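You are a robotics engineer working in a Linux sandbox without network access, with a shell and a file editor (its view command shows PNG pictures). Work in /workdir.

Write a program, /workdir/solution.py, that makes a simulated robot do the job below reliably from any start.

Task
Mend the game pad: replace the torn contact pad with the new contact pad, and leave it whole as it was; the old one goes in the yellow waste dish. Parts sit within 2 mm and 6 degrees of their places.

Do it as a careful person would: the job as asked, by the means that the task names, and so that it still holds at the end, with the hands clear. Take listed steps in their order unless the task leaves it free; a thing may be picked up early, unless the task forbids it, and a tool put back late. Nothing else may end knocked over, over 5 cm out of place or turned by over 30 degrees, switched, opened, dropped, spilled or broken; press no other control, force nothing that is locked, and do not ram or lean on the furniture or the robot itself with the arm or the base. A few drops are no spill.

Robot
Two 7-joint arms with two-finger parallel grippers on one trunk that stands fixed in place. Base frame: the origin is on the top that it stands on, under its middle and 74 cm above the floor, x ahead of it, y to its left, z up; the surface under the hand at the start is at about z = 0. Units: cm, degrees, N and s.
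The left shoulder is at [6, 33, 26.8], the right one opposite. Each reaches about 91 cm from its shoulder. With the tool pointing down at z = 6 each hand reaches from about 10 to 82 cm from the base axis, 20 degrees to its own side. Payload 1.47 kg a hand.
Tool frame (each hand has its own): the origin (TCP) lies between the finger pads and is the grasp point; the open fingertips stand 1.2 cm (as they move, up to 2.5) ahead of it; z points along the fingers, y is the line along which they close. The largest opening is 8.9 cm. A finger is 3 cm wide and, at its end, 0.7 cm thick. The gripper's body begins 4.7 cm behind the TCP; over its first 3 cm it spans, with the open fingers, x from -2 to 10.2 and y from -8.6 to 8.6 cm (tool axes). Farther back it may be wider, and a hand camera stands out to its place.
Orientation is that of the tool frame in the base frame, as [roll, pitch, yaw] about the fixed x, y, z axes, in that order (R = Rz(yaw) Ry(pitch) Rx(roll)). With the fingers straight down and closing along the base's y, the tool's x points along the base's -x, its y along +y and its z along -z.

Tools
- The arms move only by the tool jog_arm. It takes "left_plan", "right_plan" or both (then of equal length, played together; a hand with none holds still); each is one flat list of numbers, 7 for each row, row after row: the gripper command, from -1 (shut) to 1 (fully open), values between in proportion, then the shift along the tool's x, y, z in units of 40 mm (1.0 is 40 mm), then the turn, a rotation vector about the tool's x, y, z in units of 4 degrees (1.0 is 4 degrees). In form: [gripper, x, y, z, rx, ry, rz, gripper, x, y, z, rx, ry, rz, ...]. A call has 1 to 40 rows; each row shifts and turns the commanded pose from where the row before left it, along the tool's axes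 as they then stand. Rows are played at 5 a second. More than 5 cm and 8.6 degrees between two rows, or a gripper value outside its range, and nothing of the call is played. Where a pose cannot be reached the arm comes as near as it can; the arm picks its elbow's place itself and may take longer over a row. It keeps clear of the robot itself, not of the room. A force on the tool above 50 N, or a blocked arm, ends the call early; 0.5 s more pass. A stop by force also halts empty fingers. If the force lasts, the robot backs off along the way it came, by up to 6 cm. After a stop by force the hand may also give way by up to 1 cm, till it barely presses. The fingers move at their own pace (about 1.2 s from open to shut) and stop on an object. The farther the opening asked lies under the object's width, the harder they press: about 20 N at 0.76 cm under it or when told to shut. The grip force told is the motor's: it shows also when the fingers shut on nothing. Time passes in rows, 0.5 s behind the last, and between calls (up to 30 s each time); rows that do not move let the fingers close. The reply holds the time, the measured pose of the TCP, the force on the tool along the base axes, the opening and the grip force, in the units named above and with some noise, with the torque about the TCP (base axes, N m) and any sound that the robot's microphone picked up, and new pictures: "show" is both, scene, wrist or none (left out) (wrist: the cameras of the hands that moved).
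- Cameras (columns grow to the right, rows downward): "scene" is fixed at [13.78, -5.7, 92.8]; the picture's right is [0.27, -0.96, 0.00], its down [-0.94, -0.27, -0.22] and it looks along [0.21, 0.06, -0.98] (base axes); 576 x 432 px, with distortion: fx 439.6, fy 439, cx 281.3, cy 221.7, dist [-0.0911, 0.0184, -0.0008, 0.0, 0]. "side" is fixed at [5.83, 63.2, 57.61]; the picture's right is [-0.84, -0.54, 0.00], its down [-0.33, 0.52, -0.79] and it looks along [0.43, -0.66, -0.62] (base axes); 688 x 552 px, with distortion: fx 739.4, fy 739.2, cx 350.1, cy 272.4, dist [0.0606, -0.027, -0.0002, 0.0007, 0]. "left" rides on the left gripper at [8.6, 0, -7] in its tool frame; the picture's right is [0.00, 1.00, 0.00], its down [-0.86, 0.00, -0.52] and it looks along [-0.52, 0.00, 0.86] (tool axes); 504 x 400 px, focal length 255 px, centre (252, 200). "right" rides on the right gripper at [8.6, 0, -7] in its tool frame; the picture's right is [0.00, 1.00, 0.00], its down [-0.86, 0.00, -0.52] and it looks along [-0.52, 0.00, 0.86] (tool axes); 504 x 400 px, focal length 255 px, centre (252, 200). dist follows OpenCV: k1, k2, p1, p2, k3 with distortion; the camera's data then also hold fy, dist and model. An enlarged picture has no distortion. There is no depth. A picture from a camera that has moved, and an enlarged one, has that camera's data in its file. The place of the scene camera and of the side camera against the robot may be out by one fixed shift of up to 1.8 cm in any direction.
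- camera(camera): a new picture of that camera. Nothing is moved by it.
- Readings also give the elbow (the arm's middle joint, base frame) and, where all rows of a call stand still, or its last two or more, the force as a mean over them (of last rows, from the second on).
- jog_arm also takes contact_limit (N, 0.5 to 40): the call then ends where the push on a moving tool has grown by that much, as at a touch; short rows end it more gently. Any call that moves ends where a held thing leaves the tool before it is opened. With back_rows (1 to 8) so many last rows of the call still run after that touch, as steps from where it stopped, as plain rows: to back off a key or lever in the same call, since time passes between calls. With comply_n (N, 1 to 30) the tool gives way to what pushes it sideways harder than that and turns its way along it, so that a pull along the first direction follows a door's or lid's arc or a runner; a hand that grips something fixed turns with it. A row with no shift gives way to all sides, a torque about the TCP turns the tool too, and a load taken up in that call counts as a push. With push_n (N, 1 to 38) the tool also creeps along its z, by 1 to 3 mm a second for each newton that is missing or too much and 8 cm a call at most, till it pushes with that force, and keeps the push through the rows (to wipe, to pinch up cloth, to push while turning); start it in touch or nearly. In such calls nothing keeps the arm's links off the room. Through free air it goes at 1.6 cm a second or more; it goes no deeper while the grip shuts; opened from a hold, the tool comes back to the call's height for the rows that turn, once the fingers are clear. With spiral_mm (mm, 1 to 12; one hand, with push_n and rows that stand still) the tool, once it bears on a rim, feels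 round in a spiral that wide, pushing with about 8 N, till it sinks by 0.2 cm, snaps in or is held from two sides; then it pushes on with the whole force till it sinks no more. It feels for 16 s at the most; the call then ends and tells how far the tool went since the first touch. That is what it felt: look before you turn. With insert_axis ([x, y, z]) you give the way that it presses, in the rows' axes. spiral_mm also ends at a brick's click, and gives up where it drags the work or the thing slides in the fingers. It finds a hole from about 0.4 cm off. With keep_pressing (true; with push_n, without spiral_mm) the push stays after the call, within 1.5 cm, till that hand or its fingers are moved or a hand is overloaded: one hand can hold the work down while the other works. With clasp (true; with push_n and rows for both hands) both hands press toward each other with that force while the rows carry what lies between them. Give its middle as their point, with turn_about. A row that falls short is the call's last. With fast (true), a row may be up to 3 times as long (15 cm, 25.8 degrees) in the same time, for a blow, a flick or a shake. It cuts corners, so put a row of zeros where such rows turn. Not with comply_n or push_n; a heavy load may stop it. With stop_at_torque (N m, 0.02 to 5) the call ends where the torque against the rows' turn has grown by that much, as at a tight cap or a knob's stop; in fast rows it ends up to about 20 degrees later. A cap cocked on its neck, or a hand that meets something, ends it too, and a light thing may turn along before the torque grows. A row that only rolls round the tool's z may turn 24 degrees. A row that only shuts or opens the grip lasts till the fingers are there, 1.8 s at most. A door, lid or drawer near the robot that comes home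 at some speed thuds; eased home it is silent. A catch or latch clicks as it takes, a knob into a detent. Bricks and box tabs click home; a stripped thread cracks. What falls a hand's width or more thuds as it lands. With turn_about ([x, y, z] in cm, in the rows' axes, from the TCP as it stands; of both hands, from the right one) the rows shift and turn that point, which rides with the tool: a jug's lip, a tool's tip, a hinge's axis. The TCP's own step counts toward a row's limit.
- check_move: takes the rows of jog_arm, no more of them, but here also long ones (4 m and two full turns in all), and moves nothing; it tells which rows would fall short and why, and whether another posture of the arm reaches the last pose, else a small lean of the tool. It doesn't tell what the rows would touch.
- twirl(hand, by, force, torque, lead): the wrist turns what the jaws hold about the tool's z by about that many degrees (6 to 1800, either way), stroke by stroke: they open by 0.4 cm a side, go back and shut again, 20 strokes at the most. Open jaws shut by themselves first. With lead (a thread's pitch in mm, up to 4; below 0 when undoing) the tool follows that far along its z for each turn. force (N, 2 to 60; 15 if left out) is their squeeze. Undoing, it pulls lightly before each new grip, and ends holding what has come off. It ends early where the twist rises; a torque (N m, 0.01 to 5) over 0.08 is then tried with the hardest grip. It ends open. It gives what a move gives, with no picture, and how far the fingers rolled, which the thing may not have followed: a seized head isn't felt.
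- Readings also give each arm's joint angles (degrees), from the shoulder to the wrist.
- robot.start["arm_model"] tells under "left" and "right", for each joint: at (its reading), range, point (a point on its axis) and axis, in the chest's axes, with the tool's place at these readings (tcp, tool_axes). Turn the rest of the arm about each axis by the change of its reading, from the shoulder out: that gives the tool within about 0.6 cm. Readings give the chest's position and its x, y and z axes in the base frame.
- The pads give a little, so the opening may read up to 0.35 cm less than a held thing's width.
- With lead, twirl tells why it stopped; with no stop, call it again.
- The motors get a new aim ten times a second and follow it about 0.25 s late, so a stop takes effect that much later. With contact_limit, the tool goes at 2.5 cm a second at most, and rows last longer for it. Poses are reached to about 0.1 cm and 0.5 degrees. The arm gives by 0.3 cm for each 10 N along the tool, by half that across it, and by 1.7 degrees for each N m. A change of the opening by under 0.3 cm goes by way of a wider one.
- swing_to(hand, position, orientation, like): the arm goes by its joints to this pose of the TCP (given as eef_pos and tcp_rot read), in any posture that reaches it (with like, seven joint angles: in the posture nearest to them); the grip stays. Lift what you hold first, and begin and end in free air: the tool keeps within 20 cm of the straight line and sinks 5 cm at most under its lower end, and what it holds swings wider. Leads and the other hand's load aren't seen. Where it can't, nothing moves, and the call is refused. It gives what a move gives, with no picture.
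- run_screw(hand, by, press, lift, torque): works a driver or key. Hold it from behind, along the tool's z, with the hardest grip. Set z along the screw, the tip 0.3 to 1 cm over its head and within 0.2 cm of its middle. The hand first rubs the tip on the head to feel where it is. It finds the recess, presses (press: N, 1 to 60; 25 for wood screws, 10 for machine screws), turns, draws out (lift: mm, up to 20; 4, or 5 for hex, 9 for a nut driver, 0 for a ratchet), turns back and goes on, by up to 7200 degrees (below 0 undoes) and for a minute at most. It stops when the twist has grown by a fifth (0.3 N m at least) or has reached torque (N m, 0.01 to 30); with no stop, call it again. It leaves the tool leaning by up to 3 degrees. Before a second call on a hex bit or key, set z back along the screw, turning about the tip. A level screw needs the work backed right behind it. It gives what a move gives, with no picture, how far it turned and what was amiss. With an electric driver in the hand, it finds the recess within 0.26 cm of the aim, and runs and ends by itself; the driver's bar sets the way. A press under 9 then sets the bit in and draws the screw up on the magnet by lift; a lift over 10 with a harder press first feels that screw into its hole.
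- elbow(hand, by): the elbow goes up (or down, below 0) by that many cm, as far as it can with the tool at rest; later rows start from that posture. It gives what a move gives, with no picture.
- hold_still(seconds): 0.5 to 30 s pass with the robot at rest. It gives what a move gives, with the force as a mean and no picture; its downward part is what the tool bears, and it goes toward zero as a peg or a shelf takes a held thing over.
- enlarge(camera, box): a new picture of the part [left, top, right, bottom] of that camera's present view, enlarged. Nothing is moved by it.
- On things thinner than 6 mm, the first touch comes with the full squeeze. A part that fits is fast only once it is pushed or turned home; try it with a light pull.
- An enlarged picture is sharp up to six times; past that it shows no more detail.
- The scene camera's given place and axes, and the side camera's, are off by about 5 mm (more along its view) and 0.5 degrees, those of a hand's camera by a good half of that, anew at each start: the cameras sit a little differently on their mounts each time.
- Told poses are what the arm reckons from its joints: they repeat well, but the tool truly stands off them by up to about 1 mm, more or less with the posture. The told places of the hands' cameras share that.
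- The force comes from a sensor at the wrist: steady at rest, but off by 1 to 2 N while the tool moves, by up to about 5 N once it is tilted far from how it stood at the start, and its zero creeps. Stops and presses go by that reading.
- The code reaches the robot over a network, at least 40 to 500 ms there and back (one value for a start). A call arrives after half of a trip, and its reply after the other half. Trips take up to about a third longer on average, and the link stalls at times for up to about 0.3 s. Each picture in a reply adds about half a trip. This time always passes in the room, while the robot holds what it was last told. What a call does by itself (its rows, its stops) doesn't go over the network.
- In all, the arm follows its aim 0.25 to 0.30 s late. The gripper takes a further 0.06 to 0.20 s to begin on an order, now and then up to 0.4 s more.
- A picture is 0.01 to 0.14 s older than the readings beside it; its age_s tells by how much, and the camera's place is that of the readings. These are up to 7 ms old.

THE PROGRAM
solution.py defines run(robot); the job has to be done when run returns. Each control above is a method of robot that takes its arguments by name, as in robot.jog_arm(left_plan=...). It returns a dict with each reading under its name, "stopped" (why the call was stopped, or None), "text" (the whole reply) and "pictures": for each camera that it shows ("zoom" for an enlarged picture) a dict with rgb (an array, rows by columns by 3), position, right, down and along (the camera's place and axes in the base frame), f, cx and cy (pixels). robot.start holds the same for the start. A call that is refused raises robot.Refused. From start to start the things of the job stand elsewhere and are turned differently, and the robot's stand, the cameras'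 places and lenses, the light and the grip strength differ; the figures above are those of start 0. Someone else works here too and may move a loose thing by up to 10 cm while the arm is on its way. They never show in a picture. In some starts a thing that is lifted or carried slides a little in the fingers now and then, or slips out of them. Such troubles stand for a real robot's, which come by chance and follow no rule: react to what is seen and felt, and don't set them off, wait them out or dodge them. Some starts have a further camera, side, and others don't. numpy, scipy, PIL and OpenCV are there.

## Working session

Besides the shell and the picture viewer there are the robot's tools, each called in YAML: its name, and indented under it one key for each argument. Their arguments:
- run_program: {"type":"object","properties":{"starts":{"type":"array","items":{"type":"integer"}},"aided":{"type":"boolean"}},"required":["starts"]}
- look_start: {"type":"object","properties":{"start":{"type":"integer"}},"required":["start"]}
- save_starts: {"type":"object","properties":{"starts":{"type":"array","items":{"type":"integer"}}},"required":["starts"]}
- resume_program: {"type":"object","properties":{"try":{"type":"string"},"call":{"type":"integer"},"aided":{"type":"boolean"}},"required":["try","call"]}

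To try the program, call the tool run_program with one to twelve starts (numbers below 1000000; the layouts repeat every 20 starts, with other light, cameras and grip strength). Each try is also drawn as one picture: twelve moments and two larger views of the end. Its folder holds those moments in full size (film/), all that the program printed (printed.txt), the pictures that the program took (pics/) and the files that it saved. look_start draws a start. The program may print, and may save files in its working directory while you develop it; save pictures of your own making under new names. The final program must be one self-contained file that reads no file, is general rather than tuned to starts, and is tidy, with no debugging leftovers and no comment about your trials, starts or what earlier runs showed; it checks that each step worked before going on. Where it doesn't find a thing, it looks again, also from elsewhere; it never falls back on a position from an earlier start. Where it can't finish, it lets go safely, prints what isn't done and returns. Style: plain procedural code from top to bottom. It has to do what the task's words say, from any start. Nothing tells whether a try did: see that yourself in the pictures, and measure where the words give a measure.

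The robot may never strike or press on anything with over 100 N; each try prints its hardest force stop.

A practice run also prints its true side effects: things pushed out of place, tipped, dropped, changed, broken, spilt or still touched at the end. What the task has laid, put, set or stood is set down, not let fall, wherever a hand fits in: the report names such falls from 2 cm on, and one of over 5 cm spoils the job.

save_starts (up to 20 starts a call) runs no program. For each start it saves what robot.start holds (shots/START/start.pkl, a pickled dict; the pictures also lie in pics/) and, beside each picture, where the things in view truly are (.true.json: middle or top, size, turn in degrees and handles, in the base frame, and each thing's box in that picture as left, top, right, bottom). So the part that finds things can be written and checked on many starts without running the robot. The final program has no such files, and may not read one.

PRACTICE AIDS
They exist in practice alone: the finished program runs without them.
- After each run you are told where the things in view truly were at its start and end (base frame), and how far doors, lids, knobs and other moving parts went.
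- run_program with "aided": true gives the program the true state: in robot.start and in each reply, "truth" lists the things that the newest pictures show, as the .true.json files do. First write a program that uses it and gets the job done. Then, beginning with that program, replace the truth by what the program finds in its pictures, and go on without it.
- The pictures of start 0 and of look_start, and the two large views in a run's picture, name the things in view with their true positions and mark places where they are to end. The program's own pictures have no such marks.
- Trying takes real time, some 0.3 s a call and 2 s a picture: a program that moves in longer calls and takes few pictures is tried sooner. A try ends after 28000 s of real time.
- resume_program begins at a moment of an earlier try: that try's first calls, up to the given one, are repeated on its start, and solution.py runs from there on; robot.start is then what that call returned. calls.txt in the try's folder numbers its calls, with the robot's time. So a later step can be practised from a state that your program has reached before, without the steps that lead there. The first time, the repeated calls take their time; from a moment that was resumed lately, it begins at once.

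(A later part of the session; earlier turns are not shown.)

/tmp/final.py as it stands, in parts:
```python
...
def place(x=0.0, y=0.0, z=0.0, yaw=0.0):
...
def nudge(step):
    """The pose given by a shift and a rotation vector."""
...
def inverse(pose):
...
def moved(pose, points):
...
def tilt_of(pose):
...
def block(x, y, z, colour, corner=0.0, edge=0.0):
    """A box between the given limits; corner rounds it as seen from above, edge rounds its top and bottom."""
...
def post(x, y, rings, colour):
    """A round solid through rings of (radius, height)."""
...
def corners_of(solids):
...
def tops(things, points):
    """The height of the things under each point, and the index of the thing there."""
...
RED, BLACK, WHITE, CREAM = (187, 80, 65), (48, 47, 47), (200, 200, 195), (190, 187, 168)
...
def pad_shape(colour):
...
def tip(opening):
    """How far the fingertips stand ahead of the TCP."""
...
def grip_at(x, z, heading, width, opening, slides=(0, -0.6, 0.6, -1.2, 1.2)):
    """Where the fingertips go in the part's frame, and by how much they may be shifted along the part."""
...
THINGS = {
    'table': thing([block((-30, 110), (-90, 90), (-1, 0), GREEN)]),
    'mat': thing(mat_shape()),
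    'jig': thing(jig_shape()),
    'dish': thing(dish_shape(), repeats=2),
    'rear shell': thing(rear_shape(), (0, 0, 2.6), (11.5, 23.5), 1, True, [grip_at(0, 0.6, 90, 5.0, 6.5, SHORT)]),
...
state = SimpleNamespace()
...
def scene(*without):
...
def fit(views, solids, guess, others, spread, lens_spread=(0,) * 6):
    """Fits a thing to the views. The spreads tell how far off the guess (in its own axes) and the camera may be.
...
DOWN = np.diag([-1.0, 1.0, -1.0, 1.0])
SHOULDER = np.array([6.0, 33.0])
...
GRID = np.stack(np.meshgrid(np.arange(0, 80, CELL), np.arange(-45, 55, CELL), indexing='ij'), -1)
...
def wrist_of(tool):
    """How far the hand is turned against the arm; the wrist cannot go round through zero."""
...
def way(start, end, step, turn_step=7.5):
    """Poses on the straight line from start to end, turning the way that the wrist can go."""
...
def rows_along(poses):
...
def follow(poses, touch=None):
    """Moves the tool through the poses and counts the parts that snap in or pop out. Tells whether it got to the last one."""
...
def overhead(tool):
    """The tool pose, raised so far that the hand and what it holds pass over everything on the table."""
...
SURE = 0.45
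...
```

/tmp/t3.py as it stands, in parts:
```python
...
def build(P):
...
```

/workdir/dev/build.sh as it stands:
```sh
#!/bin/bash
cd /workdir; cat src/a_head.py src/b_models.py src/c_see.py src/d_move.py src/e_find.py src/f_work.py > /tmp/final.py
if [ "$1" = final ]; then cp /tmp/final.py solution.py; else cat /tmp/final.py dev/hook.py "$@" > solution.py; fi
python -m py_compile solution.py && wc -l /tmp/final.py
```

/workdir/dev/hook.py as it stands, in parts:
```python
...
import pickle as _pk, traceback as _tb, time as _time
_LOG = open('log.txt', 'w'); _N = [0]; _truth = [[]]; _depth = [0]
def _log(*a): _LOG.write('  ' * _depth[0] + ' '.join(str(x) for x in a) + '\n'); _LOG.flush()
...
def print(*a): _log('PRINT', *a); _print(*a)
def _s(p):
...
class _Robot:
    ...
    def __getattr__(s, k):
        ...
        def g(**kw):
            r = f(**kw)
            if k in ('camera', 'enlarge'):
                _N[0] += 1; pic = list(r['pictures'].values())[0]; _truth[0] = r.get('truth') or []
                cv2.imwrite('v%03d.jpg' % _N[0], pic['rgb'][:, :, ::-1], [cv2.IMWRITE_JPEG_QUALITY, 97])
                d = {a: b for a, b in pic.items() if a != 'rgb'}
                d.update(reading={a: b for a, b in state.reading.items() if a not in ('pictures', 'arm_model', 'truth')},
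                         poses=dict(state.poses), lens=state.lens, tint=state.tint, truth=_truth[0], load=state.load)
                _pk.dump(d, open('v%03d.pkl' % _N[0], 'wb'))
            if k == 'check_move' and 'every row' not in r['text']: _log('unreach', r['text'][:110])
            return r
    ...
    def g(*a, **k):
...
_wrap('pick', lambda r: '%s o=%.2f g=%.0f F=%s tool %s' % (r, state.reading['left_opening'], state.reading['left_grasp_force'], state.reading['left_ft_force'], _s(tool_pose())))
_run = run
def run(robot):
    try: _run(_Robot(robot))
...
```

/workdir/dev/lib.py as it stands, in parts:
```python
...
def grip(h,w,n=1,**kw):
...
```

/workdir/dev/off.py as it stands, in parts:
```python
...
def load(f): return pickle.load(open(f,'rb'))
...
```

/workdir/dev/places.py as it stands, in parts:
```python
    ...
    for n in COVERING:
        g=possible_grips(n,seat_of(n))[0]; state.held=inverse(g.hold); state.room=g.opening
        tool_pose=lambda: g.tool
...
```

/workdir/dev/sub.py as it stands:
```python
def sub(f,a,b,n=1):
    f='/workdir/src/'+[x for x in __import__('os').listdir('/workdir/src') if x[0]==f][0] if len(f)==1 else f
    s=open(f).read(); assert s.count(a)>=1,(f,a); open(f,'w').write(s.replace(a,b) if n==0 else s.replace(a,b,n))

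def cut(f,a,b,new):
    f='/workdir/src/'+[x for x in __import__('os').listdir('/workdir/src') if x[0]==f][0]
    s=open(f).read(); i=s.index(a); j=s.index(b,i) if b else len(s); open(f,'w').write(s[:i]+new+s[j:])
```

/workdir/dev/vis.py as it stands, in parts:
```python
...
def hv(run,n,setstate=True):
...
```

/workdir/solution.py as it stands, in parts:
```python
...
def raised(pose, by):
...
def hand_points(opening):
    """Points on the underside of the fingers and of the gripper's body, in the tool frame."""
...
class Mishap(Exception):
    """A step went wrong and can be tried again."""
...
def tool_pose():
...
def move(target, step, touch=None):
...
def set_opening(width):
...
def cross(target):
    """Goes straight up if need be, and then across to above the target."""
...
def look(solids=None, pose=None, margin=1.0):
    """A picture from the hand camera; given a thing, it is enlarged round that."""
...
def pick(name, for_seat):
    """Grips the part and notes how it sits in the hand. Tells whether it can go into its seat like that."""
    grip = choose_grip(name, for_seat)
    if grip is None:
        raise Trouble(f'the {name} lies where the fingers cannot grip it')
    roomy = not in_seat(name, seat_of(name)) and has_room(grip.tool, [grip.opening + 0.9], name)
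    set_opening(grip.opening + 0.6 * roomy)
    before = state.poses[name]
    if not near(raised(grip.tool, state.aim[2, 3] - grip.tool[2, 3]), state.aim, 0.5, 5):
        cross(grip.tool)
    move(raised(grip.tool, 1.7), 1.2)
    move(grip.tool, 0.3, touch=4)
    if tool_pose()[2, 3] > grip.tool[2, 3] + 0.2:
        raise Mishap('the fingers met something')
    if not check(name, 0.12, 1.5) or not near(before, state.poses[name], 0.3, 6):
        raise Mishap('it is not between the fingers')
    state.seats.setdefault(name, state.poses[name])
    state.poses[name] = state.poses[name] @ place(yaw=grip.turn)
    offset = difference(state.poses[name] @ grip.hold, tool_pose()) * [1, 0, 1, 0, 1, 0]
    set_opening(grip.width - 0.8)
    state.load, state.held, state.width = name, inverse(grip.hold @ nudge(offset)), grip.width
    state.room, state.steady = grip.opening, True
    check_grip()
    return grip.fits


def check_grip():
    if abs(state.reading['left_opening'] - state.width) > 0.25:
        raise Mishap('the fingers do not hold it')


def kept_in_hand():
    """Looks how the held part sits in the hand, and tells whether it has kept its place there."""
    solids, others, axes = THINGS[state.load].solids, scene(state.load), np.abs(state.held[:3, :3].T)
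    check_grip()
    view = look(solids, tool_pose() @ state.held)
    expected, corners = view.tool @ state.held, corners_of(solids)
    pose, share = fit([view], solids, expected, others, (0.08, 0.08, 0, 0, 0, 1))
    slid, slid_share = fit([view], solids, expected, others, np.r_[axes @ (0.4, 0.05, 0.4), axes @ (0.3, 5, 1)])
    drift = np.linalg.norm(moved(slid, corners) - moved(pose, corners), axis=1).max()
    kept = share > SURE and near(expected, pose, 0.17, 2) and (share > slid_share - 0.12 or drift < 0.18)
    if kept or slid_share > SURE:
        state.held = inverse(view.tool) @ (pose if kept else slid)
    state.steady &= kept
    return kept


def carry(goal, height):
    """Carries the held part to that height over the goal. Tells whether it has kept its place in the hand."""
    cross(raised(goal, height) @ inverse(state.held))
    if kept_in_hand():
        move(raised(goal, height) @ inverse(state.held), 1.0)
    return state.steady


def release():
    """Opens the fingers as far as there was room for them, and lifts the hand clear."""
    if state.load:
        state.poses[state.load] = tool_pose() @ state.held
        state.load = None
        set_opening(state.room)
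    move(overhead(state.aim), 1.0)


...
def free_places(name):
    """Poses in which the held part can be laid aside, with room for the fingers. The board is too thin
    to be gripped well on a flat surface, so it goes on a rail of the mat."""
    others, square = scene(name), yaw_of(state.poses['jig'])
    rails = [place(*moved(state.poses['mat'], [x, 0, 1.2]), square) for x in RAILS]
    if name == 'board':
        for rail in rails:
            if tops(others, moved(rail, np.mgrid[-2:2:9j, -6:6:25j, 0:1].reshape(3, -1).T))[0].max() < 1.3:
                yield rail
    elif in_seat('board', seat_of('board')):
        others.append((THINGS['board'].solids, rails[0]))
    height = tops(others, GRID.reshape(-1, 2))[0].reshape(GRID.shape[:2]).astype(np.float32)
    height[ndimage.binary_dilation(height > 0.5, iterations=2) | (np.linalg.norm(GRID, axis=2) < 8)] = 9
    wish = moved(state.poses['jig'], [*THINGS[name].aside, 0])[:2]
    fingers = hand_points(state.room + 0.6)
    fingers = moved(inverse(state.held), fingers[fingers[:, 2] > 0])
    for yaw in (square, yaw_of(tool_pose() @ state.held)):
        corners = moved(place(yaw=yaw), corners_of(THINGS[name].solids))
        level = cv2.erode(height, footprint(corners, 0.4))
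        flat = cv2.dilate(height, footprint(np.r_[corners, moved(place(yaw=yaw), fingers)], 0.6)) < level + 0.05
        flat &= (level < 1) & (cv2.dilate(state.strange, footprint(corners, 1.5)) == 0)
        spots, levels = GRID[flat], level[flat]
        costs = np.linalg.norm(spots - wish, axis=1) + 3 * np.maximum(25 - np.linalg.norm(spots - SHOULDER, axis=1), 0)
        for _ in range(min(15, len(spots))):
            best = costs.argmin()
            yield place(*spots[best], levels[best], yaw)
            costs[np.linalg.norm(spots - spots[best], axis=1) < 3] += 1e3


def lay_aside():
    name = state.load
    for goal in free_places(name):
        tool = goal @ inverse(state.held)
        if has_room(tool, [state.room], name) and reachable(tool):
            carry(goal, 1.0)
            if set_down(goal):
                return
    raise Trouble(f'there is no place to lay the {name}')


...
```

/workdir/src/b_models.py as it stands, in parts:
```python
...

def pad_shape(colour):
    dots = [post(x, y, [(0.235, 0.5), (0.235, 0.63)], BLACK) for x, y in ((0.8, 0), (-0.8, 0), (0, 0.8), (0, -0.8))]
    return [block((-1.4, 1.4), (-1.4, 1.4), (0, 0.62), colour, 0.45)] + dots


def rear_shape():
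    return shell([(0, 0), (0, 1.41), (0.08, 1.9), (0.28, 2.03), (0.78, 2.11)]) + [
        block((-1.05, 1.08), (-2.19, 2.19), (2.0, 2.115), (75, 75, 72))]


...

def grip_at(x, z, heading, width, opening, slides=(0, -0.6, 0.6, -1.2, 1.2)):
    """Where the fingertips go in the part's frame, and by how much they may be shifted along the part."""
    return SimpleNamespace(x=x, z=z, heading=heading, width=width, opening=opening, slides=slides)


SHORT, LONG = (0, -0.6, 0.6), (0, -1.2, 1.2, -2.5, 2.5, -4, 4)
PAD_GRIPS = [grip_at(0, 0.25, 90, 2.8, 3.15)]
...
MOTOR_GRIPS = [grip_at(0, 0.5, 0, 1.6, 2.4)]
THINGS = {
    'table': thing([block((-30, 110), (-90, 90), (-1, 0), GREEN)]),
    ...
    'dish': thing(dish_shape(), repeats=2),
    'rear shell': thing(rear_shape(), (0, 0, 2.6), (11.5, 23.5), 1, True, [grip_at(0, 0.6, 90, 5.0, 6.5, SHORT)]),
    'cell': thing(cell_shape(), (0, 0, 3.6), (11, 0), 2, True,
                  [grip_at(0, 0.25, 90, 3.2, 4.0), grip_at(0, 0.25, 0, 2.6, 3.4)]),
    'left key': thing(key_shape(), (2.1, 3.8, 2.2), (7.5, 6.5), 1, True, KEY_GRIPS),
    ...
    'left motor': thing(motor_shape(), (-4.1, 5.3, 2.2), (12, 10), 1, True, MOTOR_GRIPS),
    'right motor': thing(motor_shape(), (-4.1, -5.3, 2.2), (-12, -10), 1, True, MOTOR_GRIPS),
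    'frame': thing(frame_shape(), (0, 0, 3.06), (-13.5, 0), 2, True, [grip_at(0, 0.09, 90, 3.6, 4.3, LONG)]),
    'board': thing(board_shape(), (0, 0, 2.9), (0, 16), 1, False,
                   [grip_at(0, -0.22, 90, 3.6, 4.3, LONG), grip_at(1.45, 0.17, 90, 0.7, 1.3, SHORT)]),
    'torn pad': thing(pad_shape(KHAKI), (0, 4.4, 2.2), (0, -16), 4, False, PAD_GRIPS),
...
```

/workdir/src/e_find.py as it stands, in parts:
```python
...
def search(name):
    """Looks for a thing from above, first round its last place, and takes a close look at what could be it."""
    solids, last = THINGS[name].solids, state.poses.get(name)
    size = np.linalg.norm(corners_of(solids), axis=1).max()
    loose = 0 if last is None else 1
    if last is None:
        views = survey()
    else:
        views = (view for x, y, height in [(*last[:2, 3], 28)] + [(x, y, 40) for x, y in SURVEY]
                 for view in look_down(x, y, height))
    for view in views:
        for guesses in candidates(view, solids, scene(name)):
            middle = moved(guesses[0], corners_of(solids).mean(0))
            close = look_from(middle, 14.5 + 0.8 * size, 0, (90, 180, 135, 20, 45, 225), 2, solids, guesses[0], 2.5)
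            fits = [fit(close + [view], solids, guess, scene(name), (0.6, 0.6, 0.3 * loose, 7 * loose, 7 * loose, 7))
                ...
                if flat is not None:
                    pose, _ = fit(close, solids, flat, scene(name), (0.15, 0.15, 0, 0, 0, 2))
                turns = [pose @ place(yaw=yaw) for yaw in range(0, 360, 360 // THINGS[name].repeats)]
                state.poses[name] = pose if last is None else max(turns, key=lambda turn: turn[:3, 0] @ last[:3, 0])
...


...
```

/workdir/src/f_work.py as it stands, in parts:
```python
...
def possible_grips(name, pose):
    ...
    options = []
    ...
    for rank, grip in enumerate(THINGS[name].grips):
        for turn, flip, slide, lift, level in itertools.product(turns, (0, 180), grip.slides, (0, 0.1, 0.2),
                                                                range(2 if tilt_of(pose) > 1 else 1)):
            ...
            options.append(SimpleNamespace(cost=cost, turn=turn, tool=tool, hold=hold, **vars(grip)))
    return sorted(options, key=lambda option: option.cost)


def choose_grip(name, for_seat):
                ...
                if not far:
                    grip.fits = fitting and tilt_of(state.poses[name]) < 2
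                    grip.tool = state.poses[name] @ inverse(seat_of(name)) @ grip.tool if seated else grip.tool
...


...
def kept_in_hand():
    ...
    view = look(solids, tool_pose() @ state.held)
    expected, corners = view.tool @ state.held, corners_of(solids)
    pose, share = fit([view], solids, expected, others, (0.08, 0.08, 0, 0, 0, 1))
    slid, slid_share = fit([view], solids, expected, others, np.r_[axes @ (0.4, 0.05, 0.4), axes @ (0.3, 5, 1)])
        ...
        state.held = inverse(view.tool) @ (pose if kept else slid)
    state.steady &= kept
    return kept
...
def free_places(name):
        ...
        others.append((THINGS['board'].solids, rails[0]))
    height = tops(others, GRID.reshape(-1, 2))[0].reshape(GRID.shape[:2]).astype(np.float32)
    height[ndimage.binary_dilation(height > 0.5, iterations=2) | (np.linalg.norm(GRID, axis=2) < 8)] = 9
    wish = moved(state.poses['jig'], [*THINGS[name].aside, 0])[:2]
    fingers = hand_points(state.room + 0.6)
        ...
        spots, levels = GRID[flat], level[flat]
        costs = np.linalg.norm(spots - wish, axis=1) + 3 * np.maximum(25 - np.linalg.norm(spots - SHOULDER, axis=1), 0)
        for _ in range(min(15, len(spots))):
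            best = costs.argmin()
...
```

```bash
cd /workdir && python - <<'EOF'
exec(open('dev/sub.py').read())
cut('b','def pad_shape','def rear_shape','''def pad_shape(colour):
    dots = [post(x, y, [(0.24, 0.5), (0.24, 0.61)], BLACK) for x, y in ((0.8, 0), (-0.8, 0), (0, 0.8), (0, -0.8))]
    return dots + [block((-1.4, 1.4), (-1.4, 1.4), (0, top), colour, 0.47, 0.6 - top and 0 or 0.12)
                   for top in (0.48, 0.6)]


''')
sub('b',"""    return dots + [block((-1.4, 1.4), (-1.4, 1.4), (0, top), colour, 0.47, 0.6 - top and 0 or 0.12)
                   for top in (0.48, 0.6)]""","""    return dots + [block((-1.4, 1.4), (-1.4, 1.4), (0, 0.48), colour, 0.47),
                   block((-1.4, 1.4), (-1.4, 1.4), (0.1, 0.6), colour, 0.47, 0.12)]""")
cut('b','def grip_at','THINGS = {','''def grip_at(x, z, heading, width, opening, slides, leans=(30, -30)):
    """Where the fingertips go in the part's frame, how far they may be shifted along it and how the hand may lean."""
    stances = [(slide, 0) for slide in slides] + [(0, lean) for lean in leans]
    return SimpleNamespace(x=x, z=z, heading=heading, width=width, opening=opening, stances=stances)


SHORT, LONG = (0, -0.6, 0.6), (0, -1.2, 1.2, -2.5, 2.5, -4, 4)
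PAD_GRIPS = [grip_at(0, 0.25, 90, 2.8, 3.15, LONG[:3] + SHORT[1:])]
CELL_GRIPS = [grip_at(0, 0.25, 90, 3.2, 4.0, SHORT), grip_at(0, 0.25, 0, 2.6, 3.4, SHORT)]
KEY_GRIPS = [grip_at(0.8, 0.5, 0, 2.4, 3.1, (1.1, 0.5, -0.1, -0.9))]
MOTOR_GRIPS = [grip_at(0, 0.5, 0, 1.6, 2.4, SHORT + LONG[1:3])]
SHELL_GRIPS = [grip_at(0, 0.6, 90, 5.0, 6.5, SHORT, ())]
FRAME_GRIPS = [grip_at(0, 0.09, 90, 3.6, 4.3, LONG, ())]
BOARD_GRIPS = [grip_at(0, -0.22, 90, 3.6, 4.3, LONG, ()), grip_at(1.45, 0.17, 90, 0.7, 1.3, SHORT, ())]
''')
sub('b',"PAD_GRIPS = [grip_at(0, 0.25, 90, 2.8, 3.15, LONG[:3] + SHORT[1:])]","PAD_GRIPS = [grip_at(0, 0.25, 90, 2.8, 3.15, MEDIUM)]")
sub('b',"SHORT + LONG[1:3]","MEDIUM")
sub('b',"SHORT, LONG = (0, -0.6, 0.6), ","SHORT, MEDIUM, LONG = (0, -0.6, 0.6), (0, -0.6, 0.6, -1.2, 1.2), ")
sub('b',"4.0, SHORT), grip_at(0, 0.25, 0, 2.6, 3.4, SHORT)","4.0, MEDIUM), grip_at(0, 0.25, 0, 2.6, 3.4, MEDIUM)")
sub('b',"1, True, [grip_at(0, 0.6, 90, 5.0, 6.5, SHORT)]),","1, True, SHELL_GRIPS),")
sub('b',"""2, True,
                  [grip_at(0, 0.25, 90, 3.2, 4.0), grip_at(0, 0.25, 0, 2.6, 3.4)]),""","2, True, CELL_GRIPS),")
sub('b',"[grip_at(0, 0.09, 90, 3.6, 4.3, LONG)]),","FRAME_GRIPS),")
sub('b',"""1, False,
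                   [grip_at(0, -0.22, 90, 3.6, 4.3, LONG), grip_at(1.45, 0.17, 90, 0.7, 1.3, SHORT)]),""","1, False, BOARD_GRIPS),")
cut('f',"        for turn, flip, slide, lift, level","    return sorted(options","""        for turn, flip, (order, (slide, lean)), lift, level in itertools.product(
                turns, (0, 180), enumerate(grip.stances), (0, 0.1, 0.2), range(2 if tilt_of(pose) > 1 else 1)):
            ahead = tip(grip.width)
            hold = place(grip.x, 0, grip.z + lift, grip.heading) @ place(slide, yaw=flip) @ DOWN
            hold = hold @ nudge([0, 0, 0, 0, lean, 0]) @ place(1.2 * np.sign(lean), 0, -ahead)
            tool = pose @ place(yaw=turn) @ hold
            tool = tool @ nudge([0, 0, ahead, level * np.degrees(np.arcsin(tool[2, 1])), 0, 0]) @ place(z=-ahead)
            cost = 3 * rank + flip / 120 + 0.5 * (order + level) + abs(lean) / 15 + 8 * lift
            cost += abs(wrist_of(tool) - 120) / 400
            options.append(SimpleNamespace(cost=cost, turn=turn, lean=lean, tool=tool, hold=hold, **vars(grip)))
""")
sub('f',"grip.fits = fitting and tilt_of(state.poses[name]) < 2","grip.fits = fitting and grip.lean == 0 and tilt_of(state.poses[name]) < 2")
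cut('f',"    pose, share = fit([view], solids, expected, others, (0.08","    state.steady &= kept","""    pose, share = fit([view], solids, expected, others, np.r_[axes @ (0, 0.08, 0), axes @ (0, 0, 1)])
    slid, slid_share = fit([view], solids, expected, others, np.r_[axes @ (0.4, 0.05, 0.4), axes @ (0.3, 5, 1)])
    drift = moved(slid, corners) - moved(pose, corners)
    astray = drift[:, 2].mean() < -0.15 or np.linalg.norm(drift, axis=1).max() > 0.45
    kept = max(share, slid_share) > 0.25 and not (astray and slid_share > share + 0.05)
    if (share if kept else slid_share) > SURE:
        state.held = inverse(view.tool) @ (pose if kept else slid)
""")
sub('e',"""                    pose, _ = fit(close, solids, flat, scene(name), (0.15, 0.15, 0, 0, 0, 2))
""","""                    flat, flat_share = fit(close + [view], solids, flat, scene(name), (0.15, 0.15, 0, 0, 0, 2))
                    pose = flat if flat_share > share - 0.07 or not loose else pose
""")
sub('f',"""        costs = np.linalg.norm(spots - wish, axis=1) + 3 * np.maximum(25 - np.linalg.norm(spots - SHOULDER, axis=1), 0)
""","""        cramped = np.maximum(22 - np.linalg.norm(spots, axis=1), 28 - np.linalg.norm(spots - SHOULDER, axis=1))
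        costs = np.linalg.norm(spots - wish, axis=1) + 4 * np.maximum(cramped, 0)
""")
EOF
cat > /tmp/t5.py <<'EOF'
exec(open('/workdir/dev/vis.py').read())
rows={}
for d in sorted(glob.glob('/workdir/runs/02[23]_*'))[int(sys.argv[1])::2]:
    r=d.split('/')[-1]; cnt={}
    for f in sorted(glob.glob(d+'/v*.fit')):
        n=int(f[-7:-4]); v=hv(r,n); nm,expected,_,_,_=v.fits[0]
        if v.p['load']!=nm: continue
        cnt[nm]=cnt.get(nm,0)+1
        if cnt[nm]>3: continue
        solids=THINGS[nm].solids; others=scene(nm); axes=np.abs((inverse(v.tool)@expected)[:3,:3].T); corners=corners_of(solids)
        pose, share = fit([v], solids, expected, others, np.r_[axes @ (0, 0.08, 0), axes @ (0, 0, 1)])
        slid, slid_share = fit([v], solids, expected, others, np.r_[axes @ (0.4, 0.05, 0.4), axes @ (0.3, 5, 1)])
        drift = moved(slid, corners) - moved(pose, corners)
        s,m=drift[:,2].mean(),np.linalg.norm(drift,axis=1).max()
        if max(share,slid_share)<.45 or (s<-.11 or m>.35): print(r,n,nm,'%.2f %.2f sink %.2f drift %.2f'%(share,slid_share,s,m),'SLID' if not(max(share, slid_share) > 0.25 and not ((s<-.15 or m>.45) and slid_share > share + 0.05)) else '',flush=True)
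EOF
export OMP_NUM_THREADS=1; python /tmp/t5.py 0 > /tmp/o1 & python /tmp/t5.py 1; wait; cat /tmp/o1; python dev/places.py
```

```text
022_start22 14 rear shell 0.24 0.71 sink -0.95 drift 1.60 SLID
022_start22 15 rear shell 0.53 0.89 sink -0.43 drift 0.67 SLID
022_start22 18 rear shell 0.53 0.98 sink -0.39 drift 0.74 SLID
022_start22 34 left motor 0.44 0.97 sink -0.14 drift 0.28 
023_start22 31 right key 0.41 1.00 sink -0.18 drift 0.22 SLID
023_start24 82 cell 0.37 0.38 sink 0.04 drift 0.10 
023_start29 26 right key 0.97 0.99 sink -0.12 drift 0.14 
023_start29 74 right motor 0.91 0.94 sink -0.14 drift 0.18 
023_start29 78 left motor 0.87 0.86 sink -0.15 drift 0.20 
023_start31 14 rear shell 0.83 0.97 sink -0.12 drift 0.21 
023_start23 60 board 0.80 0.86 sink -0.12 drift 0.15 
023_start26 14 rear shell 0.46 0.97 sink -0.68 drift 0.78 SLID
023_start26 32 left motor 0.47 0.99 sink -0.19 drift 0.31 SLID
023_start28 58 board 0.83 0.89 sink -0.12 drift 0.20 
023_start28 70 right motor 0.32 0.89 sink -0.33 drift 0.36 SLID
023_start28 92 cell 0.35 0.35 sink 0.02 drift 0.03 
```

View /workdir/pics/m.png

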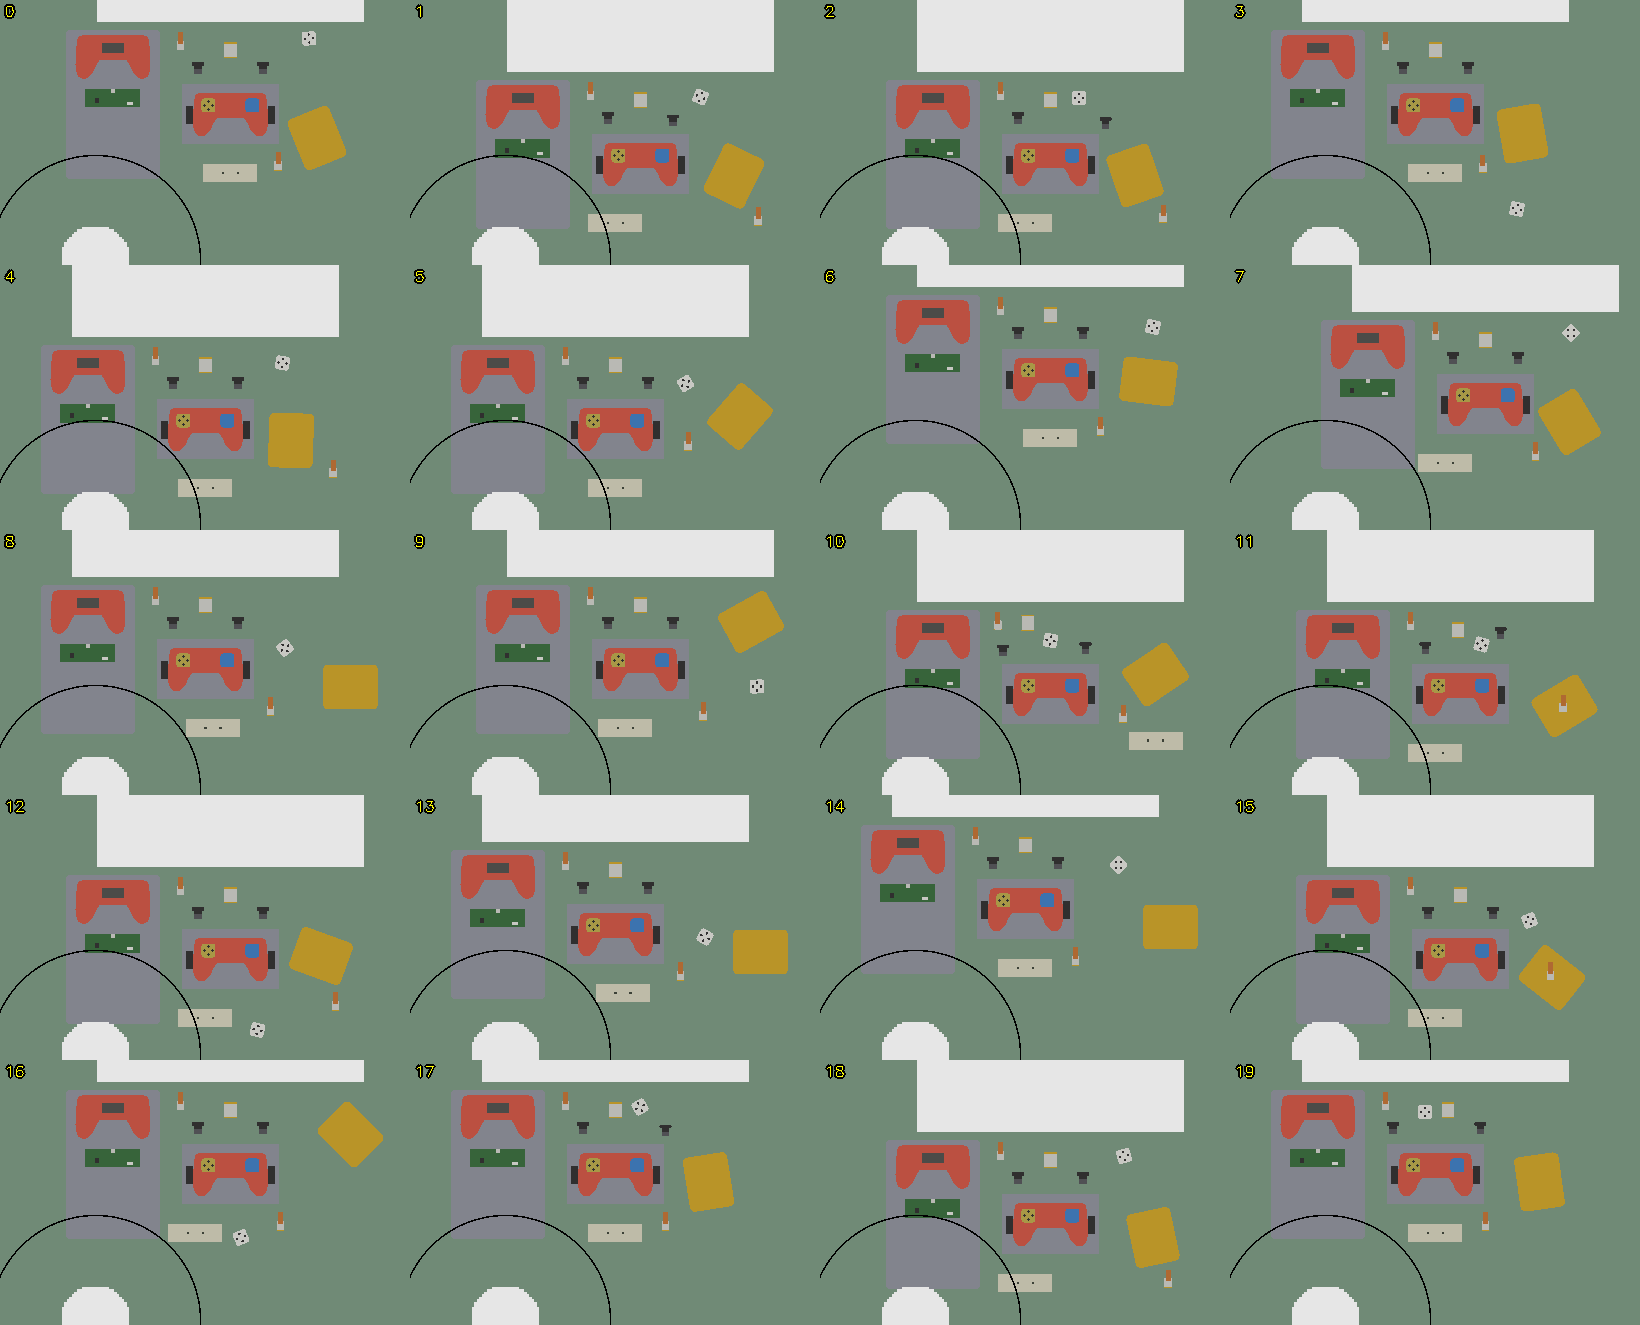

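```bash
cd /workdir && python - <<'EOF'
exec(open('dev/sub.py').read())
sub('f',"""        cramped = np.maximum(22 - np.linalg.norm(spots, axis=1), 28 - np.linalg.norm(spots - SHOULDER, axis=1))
        costs = np.linalg.norm(spots - wish, axis=1) + 4 * np.maximum(cramped, 0)
""","""        costs = np.linalg.norm(spots - wish, axis=1)
        for centre, cramped in (((0, 0), 21), (SHOULDER, 28)):
            costs += 4 * np.maximum(cramped - np.linalg.norm(spots - centre, axis=1), 0)
""")
sub('f',"""    height = tops(others, GRID.reshape(-1, 2))[0].reshape(GRID.shape[:2]).astype(np.float32)
    height[ndimage.binary_dilation(height > 0.5, iterations=2) | (np.linalg.norm(GRID, axis=2) < 8)] = 9
""","""    height = tops(others, GRID.reshape(-1, 2))[0].reshape(GRID.shape[:2]).astype(np.float32)
    height[ndimage.binary_fill_holes(ndimage.binary_dilation(height > 0.5, iterations=2))] = 9
""")
sub('b',"(-4.1, -5.3, 2.2), (-12, -10)","(-4.1, -5.3, 2.2), (12, -10)")
cut('f',"    drift = moved(slid, corners)","    if (share if kept","""    kept = share > slid_share - 0.25 and max(share, slid_share) > 0.25
""")
sub('f',"    expected, corners = view.tool @ state.held, corners_of(solids)\n","    expected = view.tool @ state.held\n")
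sub('/tmp/t5.py',"if max(share,slid_share)<.45 or (s<-.11 or m>.35):","if slid_share-share>.13:")
EOF
export OMP_NUM_THREADS=1; python /tmp/t5.py 0 > /tmp/o1 & python /tmp/t5.py 1; wait; cat /tmp/o1; python dev/places.py; python -c "
import cv2; i=cv2.imread('pics/m.png'); cv2.imwrite('pics/m.png',cv2.resize(i,None,fx=.75,fy=.75,interpolation=cv2.INTER_AREA))"
```

```text
022_start22 14 rear shell 0.24 0.71 sink -0.95 drift 1.60 SLID
022_start22 15 rear shell 0.53 0.89 sink -0.43 drift 0.67 SLID
022_start22 18 rear shell 0.53 0.98 sink -0.39 drift 0.74 SLID
022_start22 34 left motor 0.44 0.97 sink -0.14 drift 0.28 
022_start25 34 right motor 0.46 0.97 sink -0.01 drift 0.09 
022_start25 49 torn pad 0.65 0.80 sink -0.01 drift 0.07 
022_start25 54 new pad 0.23 0.88 sink 0.07 drift 0.10 
022_start25 55 new pad 0.46 0.60 sink 0.04 drift 0.11 
022_start25 110 cell 0.46 0.61 sink -0.00 drift 0.06 
023_start22 23 cell 0.26 0.94 sink -0.05 drift 0.11 
023_start22 31 right key 0.41 1.00 sink -0.18 drift 0.22 SLID
023_start24 54 new pad 0.21 0.85 sink 0.09 drift 0.11 
023_start24 83 cell 0.54 0.93 sink 0.02 drift 0.10 
023_start27 18 cell 0.07 0.97 sink 0.02 drift 0.15 
023_start27 26 right key 0.42 0.99 sink -0.06 drift 0.08 
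023_start27 49 torn pad 0.39 0.90 sink 0.02 drift 0.11 
023_start27 54 new pad 0.20 0.97 sink 0.04 drift 0.11 
023_start27 62 frame 0.76 0.90 sink 0.02 drift 0.07 
023_start29 49 torn pad 0.76 0.94 sink -0.04 drift 0.09 
023_start31 14 rear shell 0.83 0.97 sink -0.12 drift 0.21 
023_start31 18 cell 0.20 0.59 sink -0.06 drift 0.16 
023_start31 34 right motor 0.64 0.97 sink -0.08 drift 0.09 
023_start31 49 torn pad 0.39 0.91 sink 0.04 drift 0.10 
023_start31 56 new pad 0.15 0.92 sink 0.10 drift 0.15 
022_start21 18 cell 0.06 0.99 sink 0.05 drift 0.13 
022_start21 30 left motor 0.72 0.96 sink -0.04 drift 0.05 
022_start21 34 right motor 0.69 0.97 sink -0.03 drift 0.06 
022_start21 38 frame 0.51 0.79 sink 0.06 drift 0.11 
022_start21 49 torn pad 0.35 0.81 sink -0.01 drift 0.14 
022_start21 54 new pad 0.14 0.90 sink 0.07 drift 0.12 
022_start21 74 right key 0.55 1.00 sink -0.08 drift 0.09 
022_start21 78 left key 0.57 1.00 sink -0.09 drift 0.10 
022_start21 82 cell 0.39 0.91 sink -0.01 drift 0.08 
022_start23 26 right key 0.67 0.99 sink -0.00 drift 0.09 
022_start23 30 left motor 0.69 0.97 sink 0.03 drift 0.12 
022_start23 38 frame 0.58 0.77 sink -0.02 drift 0.09 
022_start23 42 board 0.69 0.95 sink -0.02 drift 0.10 
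023_start20 18 cell 0.31 0.99 sink -0.04 drift 0.19 
023_start20 22 left key 0.46 0.99 sink -0.01 drift 0.09 
023_start20 42 board 0.77 0.94 sink -0.04 drift 0.11 
023_start20 49 torn pad 0.80 0.94 sink 0.06 drift 0.08 
023_start20 58 new pad 0.16 0.94 sink 0.08 drift 0.11 
023_start20 66 frame 0.80 0.93 sink -0.02 drift 0.07 
023_start23 28 right key 0.37 0.99 sink -0.06 drift 0.09 
023_start23 36 right motor 0.54 0.97 sink -0.01 drift 0.11 
023_start23 44 board 0.56 0.95 sink -0.07 drift 0.12 
023_start23 64 frame 0.74 0.94 sink -0.05 drift 0.07 
023_start23 72 left motor 0.42 0.91 sink 0.03 drift 0.17 
023_start23 84 cell 0.10 0.69 sink -0.04 drift 0.14 
023_start26 14 rear shell 0.46 0.97 sink -0.68 drift 0.78 SLID
023_start26 32 left motor 0.47 0.99 sink -0.19 drift 0.31 SLID
023_start26 38 right motor 0.50 0.97 sink 0.04 drift 0.17 
023_start26 82 right key 0.50 1.00 sink 0.02 drift 0.10 
023_start28 18 cell 0.06 0.97 sink -0.01 drift 0.12 
023_start28 54 new pad 0.26 0.87 sink 0.01 drift 0.10 
023_start28 70 right motor 0.32 0.89 sink -0.33 drift 0.36 SLID
023_start28 84 right key 0.52 1.00 sink 0.02 drift 0.09 
023_start30 42 board 0.78 0.94 sink -0.05 drift 0.08 
023_start30 49 torn pad 0.52 0.94 sink -0.01 drift 0.13 
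023_start30 62 frame 0.73 0.93 sink -0.04 drift 0.08 
023_start30 66 right motor 0.63 0.92 sink 0.02 drift 0.14 
023_start30 82 cell 0.12 0.99 sink 0.00 drift 0.16 
023_start30 87 rear shell 0.71 0.97 sink -0.08 drift 0.20 
```

View /workdir/pics/m.png

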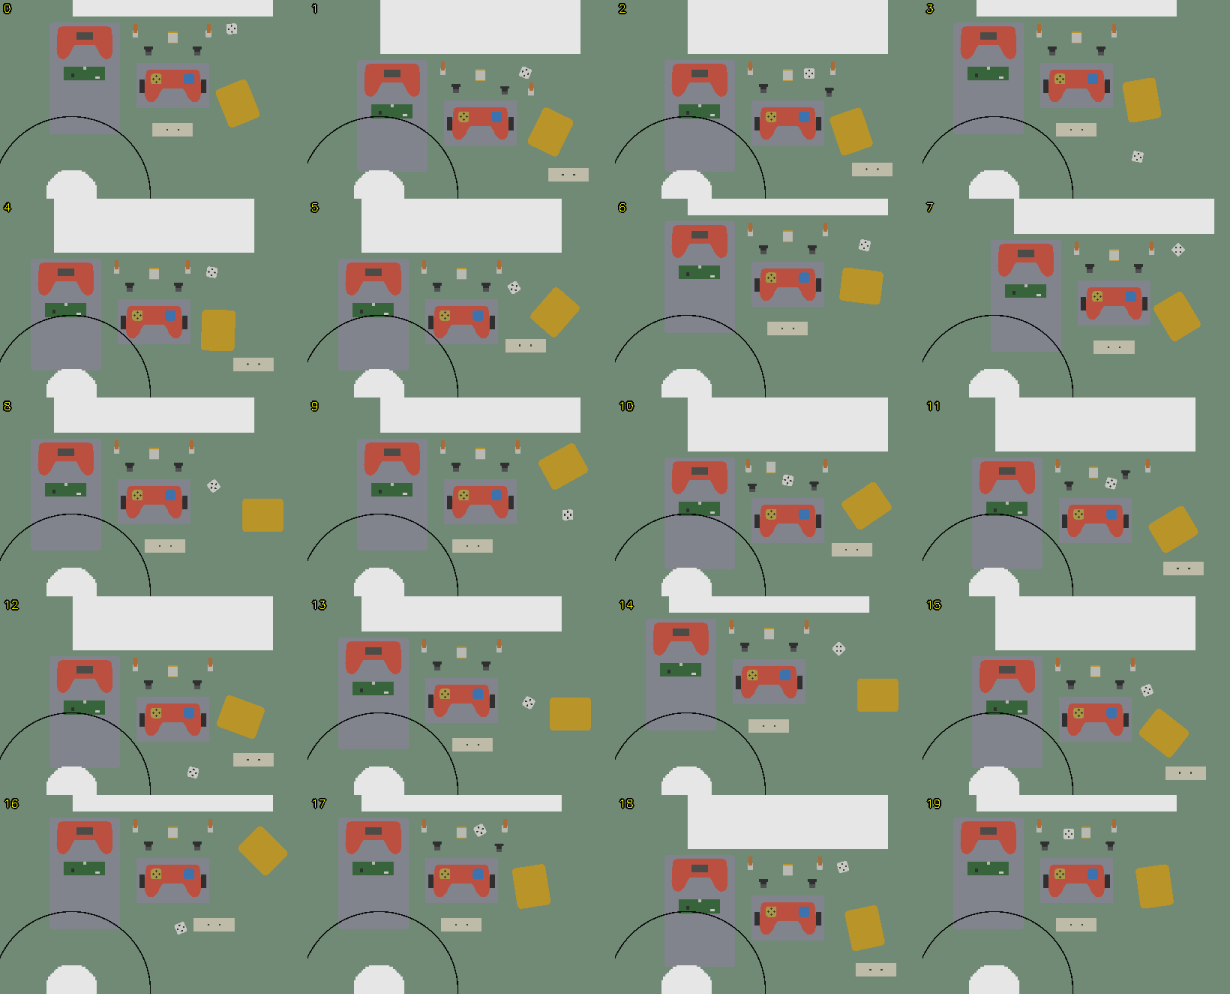

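```bash
cd /workdir && python - <<'EOF'
exec(open('dev/sub.py').read())
cut('f',"    set_opening(grip.width - 0.8)\n","def release():",'''    set_opening(grip.width - 0.8)
    state.load, state.held, state.hold, state.steady = name, inverse(grip.hold @ nudge(offset)), grip, True
    [(held, share)] = fits_in_hand((0.08, 0.08, 0, 0, 0, 1))
    if share > SURE:
        state.held = held
    return grip.fits


def check_grip():
    if abs(state.reading['left_opening'] - state.hold.width) > 0.25:
        raise Mishap('the fingers do not hold it')


def fits_in_hand(*spreads):
    """Fits the held part to a new picture, once for each spread (in the tool's axes). Gives poses in the hand."""
    check_grip()
    solids, axes = THINGS[state.load].solids, np.abs(state.held[:3, :3].T)
    view = look(solids, tool_pose() @ state.held)
    fits = [fit([view], solids, view.tool @ state.held, scene(state.load), np.r_[axes @ spread[:3], axes @ spread[3:]])
            for spread in spreads]
    return [(inverse(view.tool) @ pose, share) for pose, share in fits]


def kept_in_hand():
    """Looks whether the held part has kept its place in the fingers, and notes where it is if it has slid."""
    (_, share), (slid, slid_share) = fits_in_hand((0.01, 0.04, 0, 0, 0, 0.5), (0.4, 0.05, 0.4, 0.3, 5, 1))
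    corners = corners_of(THINGS[state.load].solids)
    drift = moved(slid, corners) - moved(state.held, corners)
    astray = drift[:, 2].mean() > 0.12 or np.linalg.norm(drift, axis=1).max() > 0.35
    kept = max(share, slid_share) > 0.25 and not (astray and slid_share > share + 0.15)
    if not kept and slid_share > SURE:
        state.held = slid
    state.steady &= kept
    return kept


def carry(goal, height):
    """Carries the held part to that height over the goal. Tells whether it has kept its place in the hand."""
    cross(raised(goal, height) @ inverse(state.held))
    if kept_in_hand():
        move(raised(goal, height) @ inverse(state.held), 1.0)
    return state.steady


''')
sub('f',"set_opening(state.room)","set_opening(state.hold.opening)")
sub('f',"hand_points(state.room + 0.6)","hand_points(state.hold.opening + 0.6)")
sub('f',"[state.room]","[state.hold.opening]")
sub('/workdir/dev/places.py',"state.room=g.opening","state.hold=g")
# hook: count calls, save the state at each bring
sub('/workdir/dev/hook.py',"            r = f(**kw)\n","            r = f(**kw); _calls[0] += 1\n")
sub('/workdir/dev/hook.py',"_depth = [0]","_depth = [0]; _calls = [0]")
sub('/workdir/dev/hook.py',"_run = run\n","""_bring = bring
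def bring(name, where):
    _pk.dump((_calls[0], {k: v for k, v in vars(state).items() if k not in ('robot', 'reading', 'survey')}), open('at_%s_%s.pkl' % (name.replace(' ', ''), where), 'wb'))
    return _bring(name, where)
_run = run
""")
EOF
cat > dev/resume.py <<'EOF'
"""resume.py RUN NAME_WHERE script.py : builds solution.py that restores the saved state and runs script's steps()"""
import sys,pickle,base64,subprocess
n,st=pickle.load(open('/workdir/runs/%s/at_%s.pkl'%(sys.argv[1],sys.argv[2]),'rb'))
subprocess.run(['/workdir/dev/build.sh'],stdout=subprocess.DEVNULL)
open('/workdir/solution.py','a').write('\nimport base64\n_ST=%r\n'%base64.b64encode(pickle.dumps(st))+open('/workdir/dev/inject.py').read()+open(sys.argv[3]).read()+'''
def _run(robot):
    vars(state).update(_pk.loads(base64.b64decode(_ST))); state.robot = robot; state.survey = []
    state.reading = robot.hold_still(seconds=0.5); state.first = _START[0] or robot.start
    steps()
''')
print('call',n)
EOF
grep -n "robot.start" src/*.py; dev/build.sh
```

```text
src/e_find.py:24:    whole = view_of(state.robot.start['pictures']['left'])
src/f_work.py:278:    vars(state).update(robot=robot, reading=robot.start, grip=1.0, load=None, steady=True, snapped=0, survey=[], seats={},
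src/f_work.py:280:    state.mount = inverse(tool_pose()) @ pose_of(robot.start['pictures']['left'])
src/f_work.py:281:    image = tone(robot.start['pictures']['left']['rgb'])
1121 /tmp/final.py
```

```bash
cd /workdir && cat > dev/inject.py <<'EOF'

# ---- fault injection: let the part go somewhere on its way
_armed = [None]; _rng = [None]; CHANCE = {}
_bring2 = bring
def bring(name, where):
    rng = np.random.default_rng([int(abs(state.mount[0, 3] + state.poses['dish'][1, 3]) * 1) + _SEED, len(name), ord(name[0]), ord(name[-1]), ord(where[0])])
    _armed[0] = rng.uniform(0.15, 1.1) if rng.uniform() < CHANCE.get(name, CHANCE.get('*', 0)) else None
    return _bring2(name, where)
_cross = cross
def cross(target):
    if not state.load or _armed[0] is None: return _cross(target)
    f, _armed[0] = _armed[0], None
    start, end = overhead(state.aim), overhead(target)
    if start[2, 3] > state.aim[2, 3] + 0.15: follow(way(state.aim, start, 1.5) + [start])
    poses = way(start, end, 3.0); poses = poses[:max(1, int(round(f * len(poses))))][:38]
    poses += [poses[-1]] * (f > .9) * 2
    rows = rows_along(poses); g = (state.hold.width + 0.5) / 4.44 - 1
    for k in range(max(0, len(poses) - 3), len(poses)): rows[7 * k] = g
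    state.reading = state.robot.jog_arm(left_plan=rows); state.grip = g; state.aim = tool_pose()
    _log('INJECT drop', state.load, '%.2f' % f, _s(tool_pose() @ state.held), re.findall('heard:.*', state.reading['text']))
    raise Mishap('injected drop')
EOF
python - <<'EOF'
exec(open('/workdir/dev/sub.py').read())
sub('/workdir/dev/resume.py',"state.first = _START[0] or robot.start","robot.start = robot.r.camera(camera='left')")
EOF
cat > /tmp/cfg.py <<'EOF'
_SEED = 1; CHANCE = {'*': 0.5, 'board': 0}
EOF
dev/build.sh dev/inject.py /tmp/cfg.py
```

```text
1121 /tmp/final.py
```

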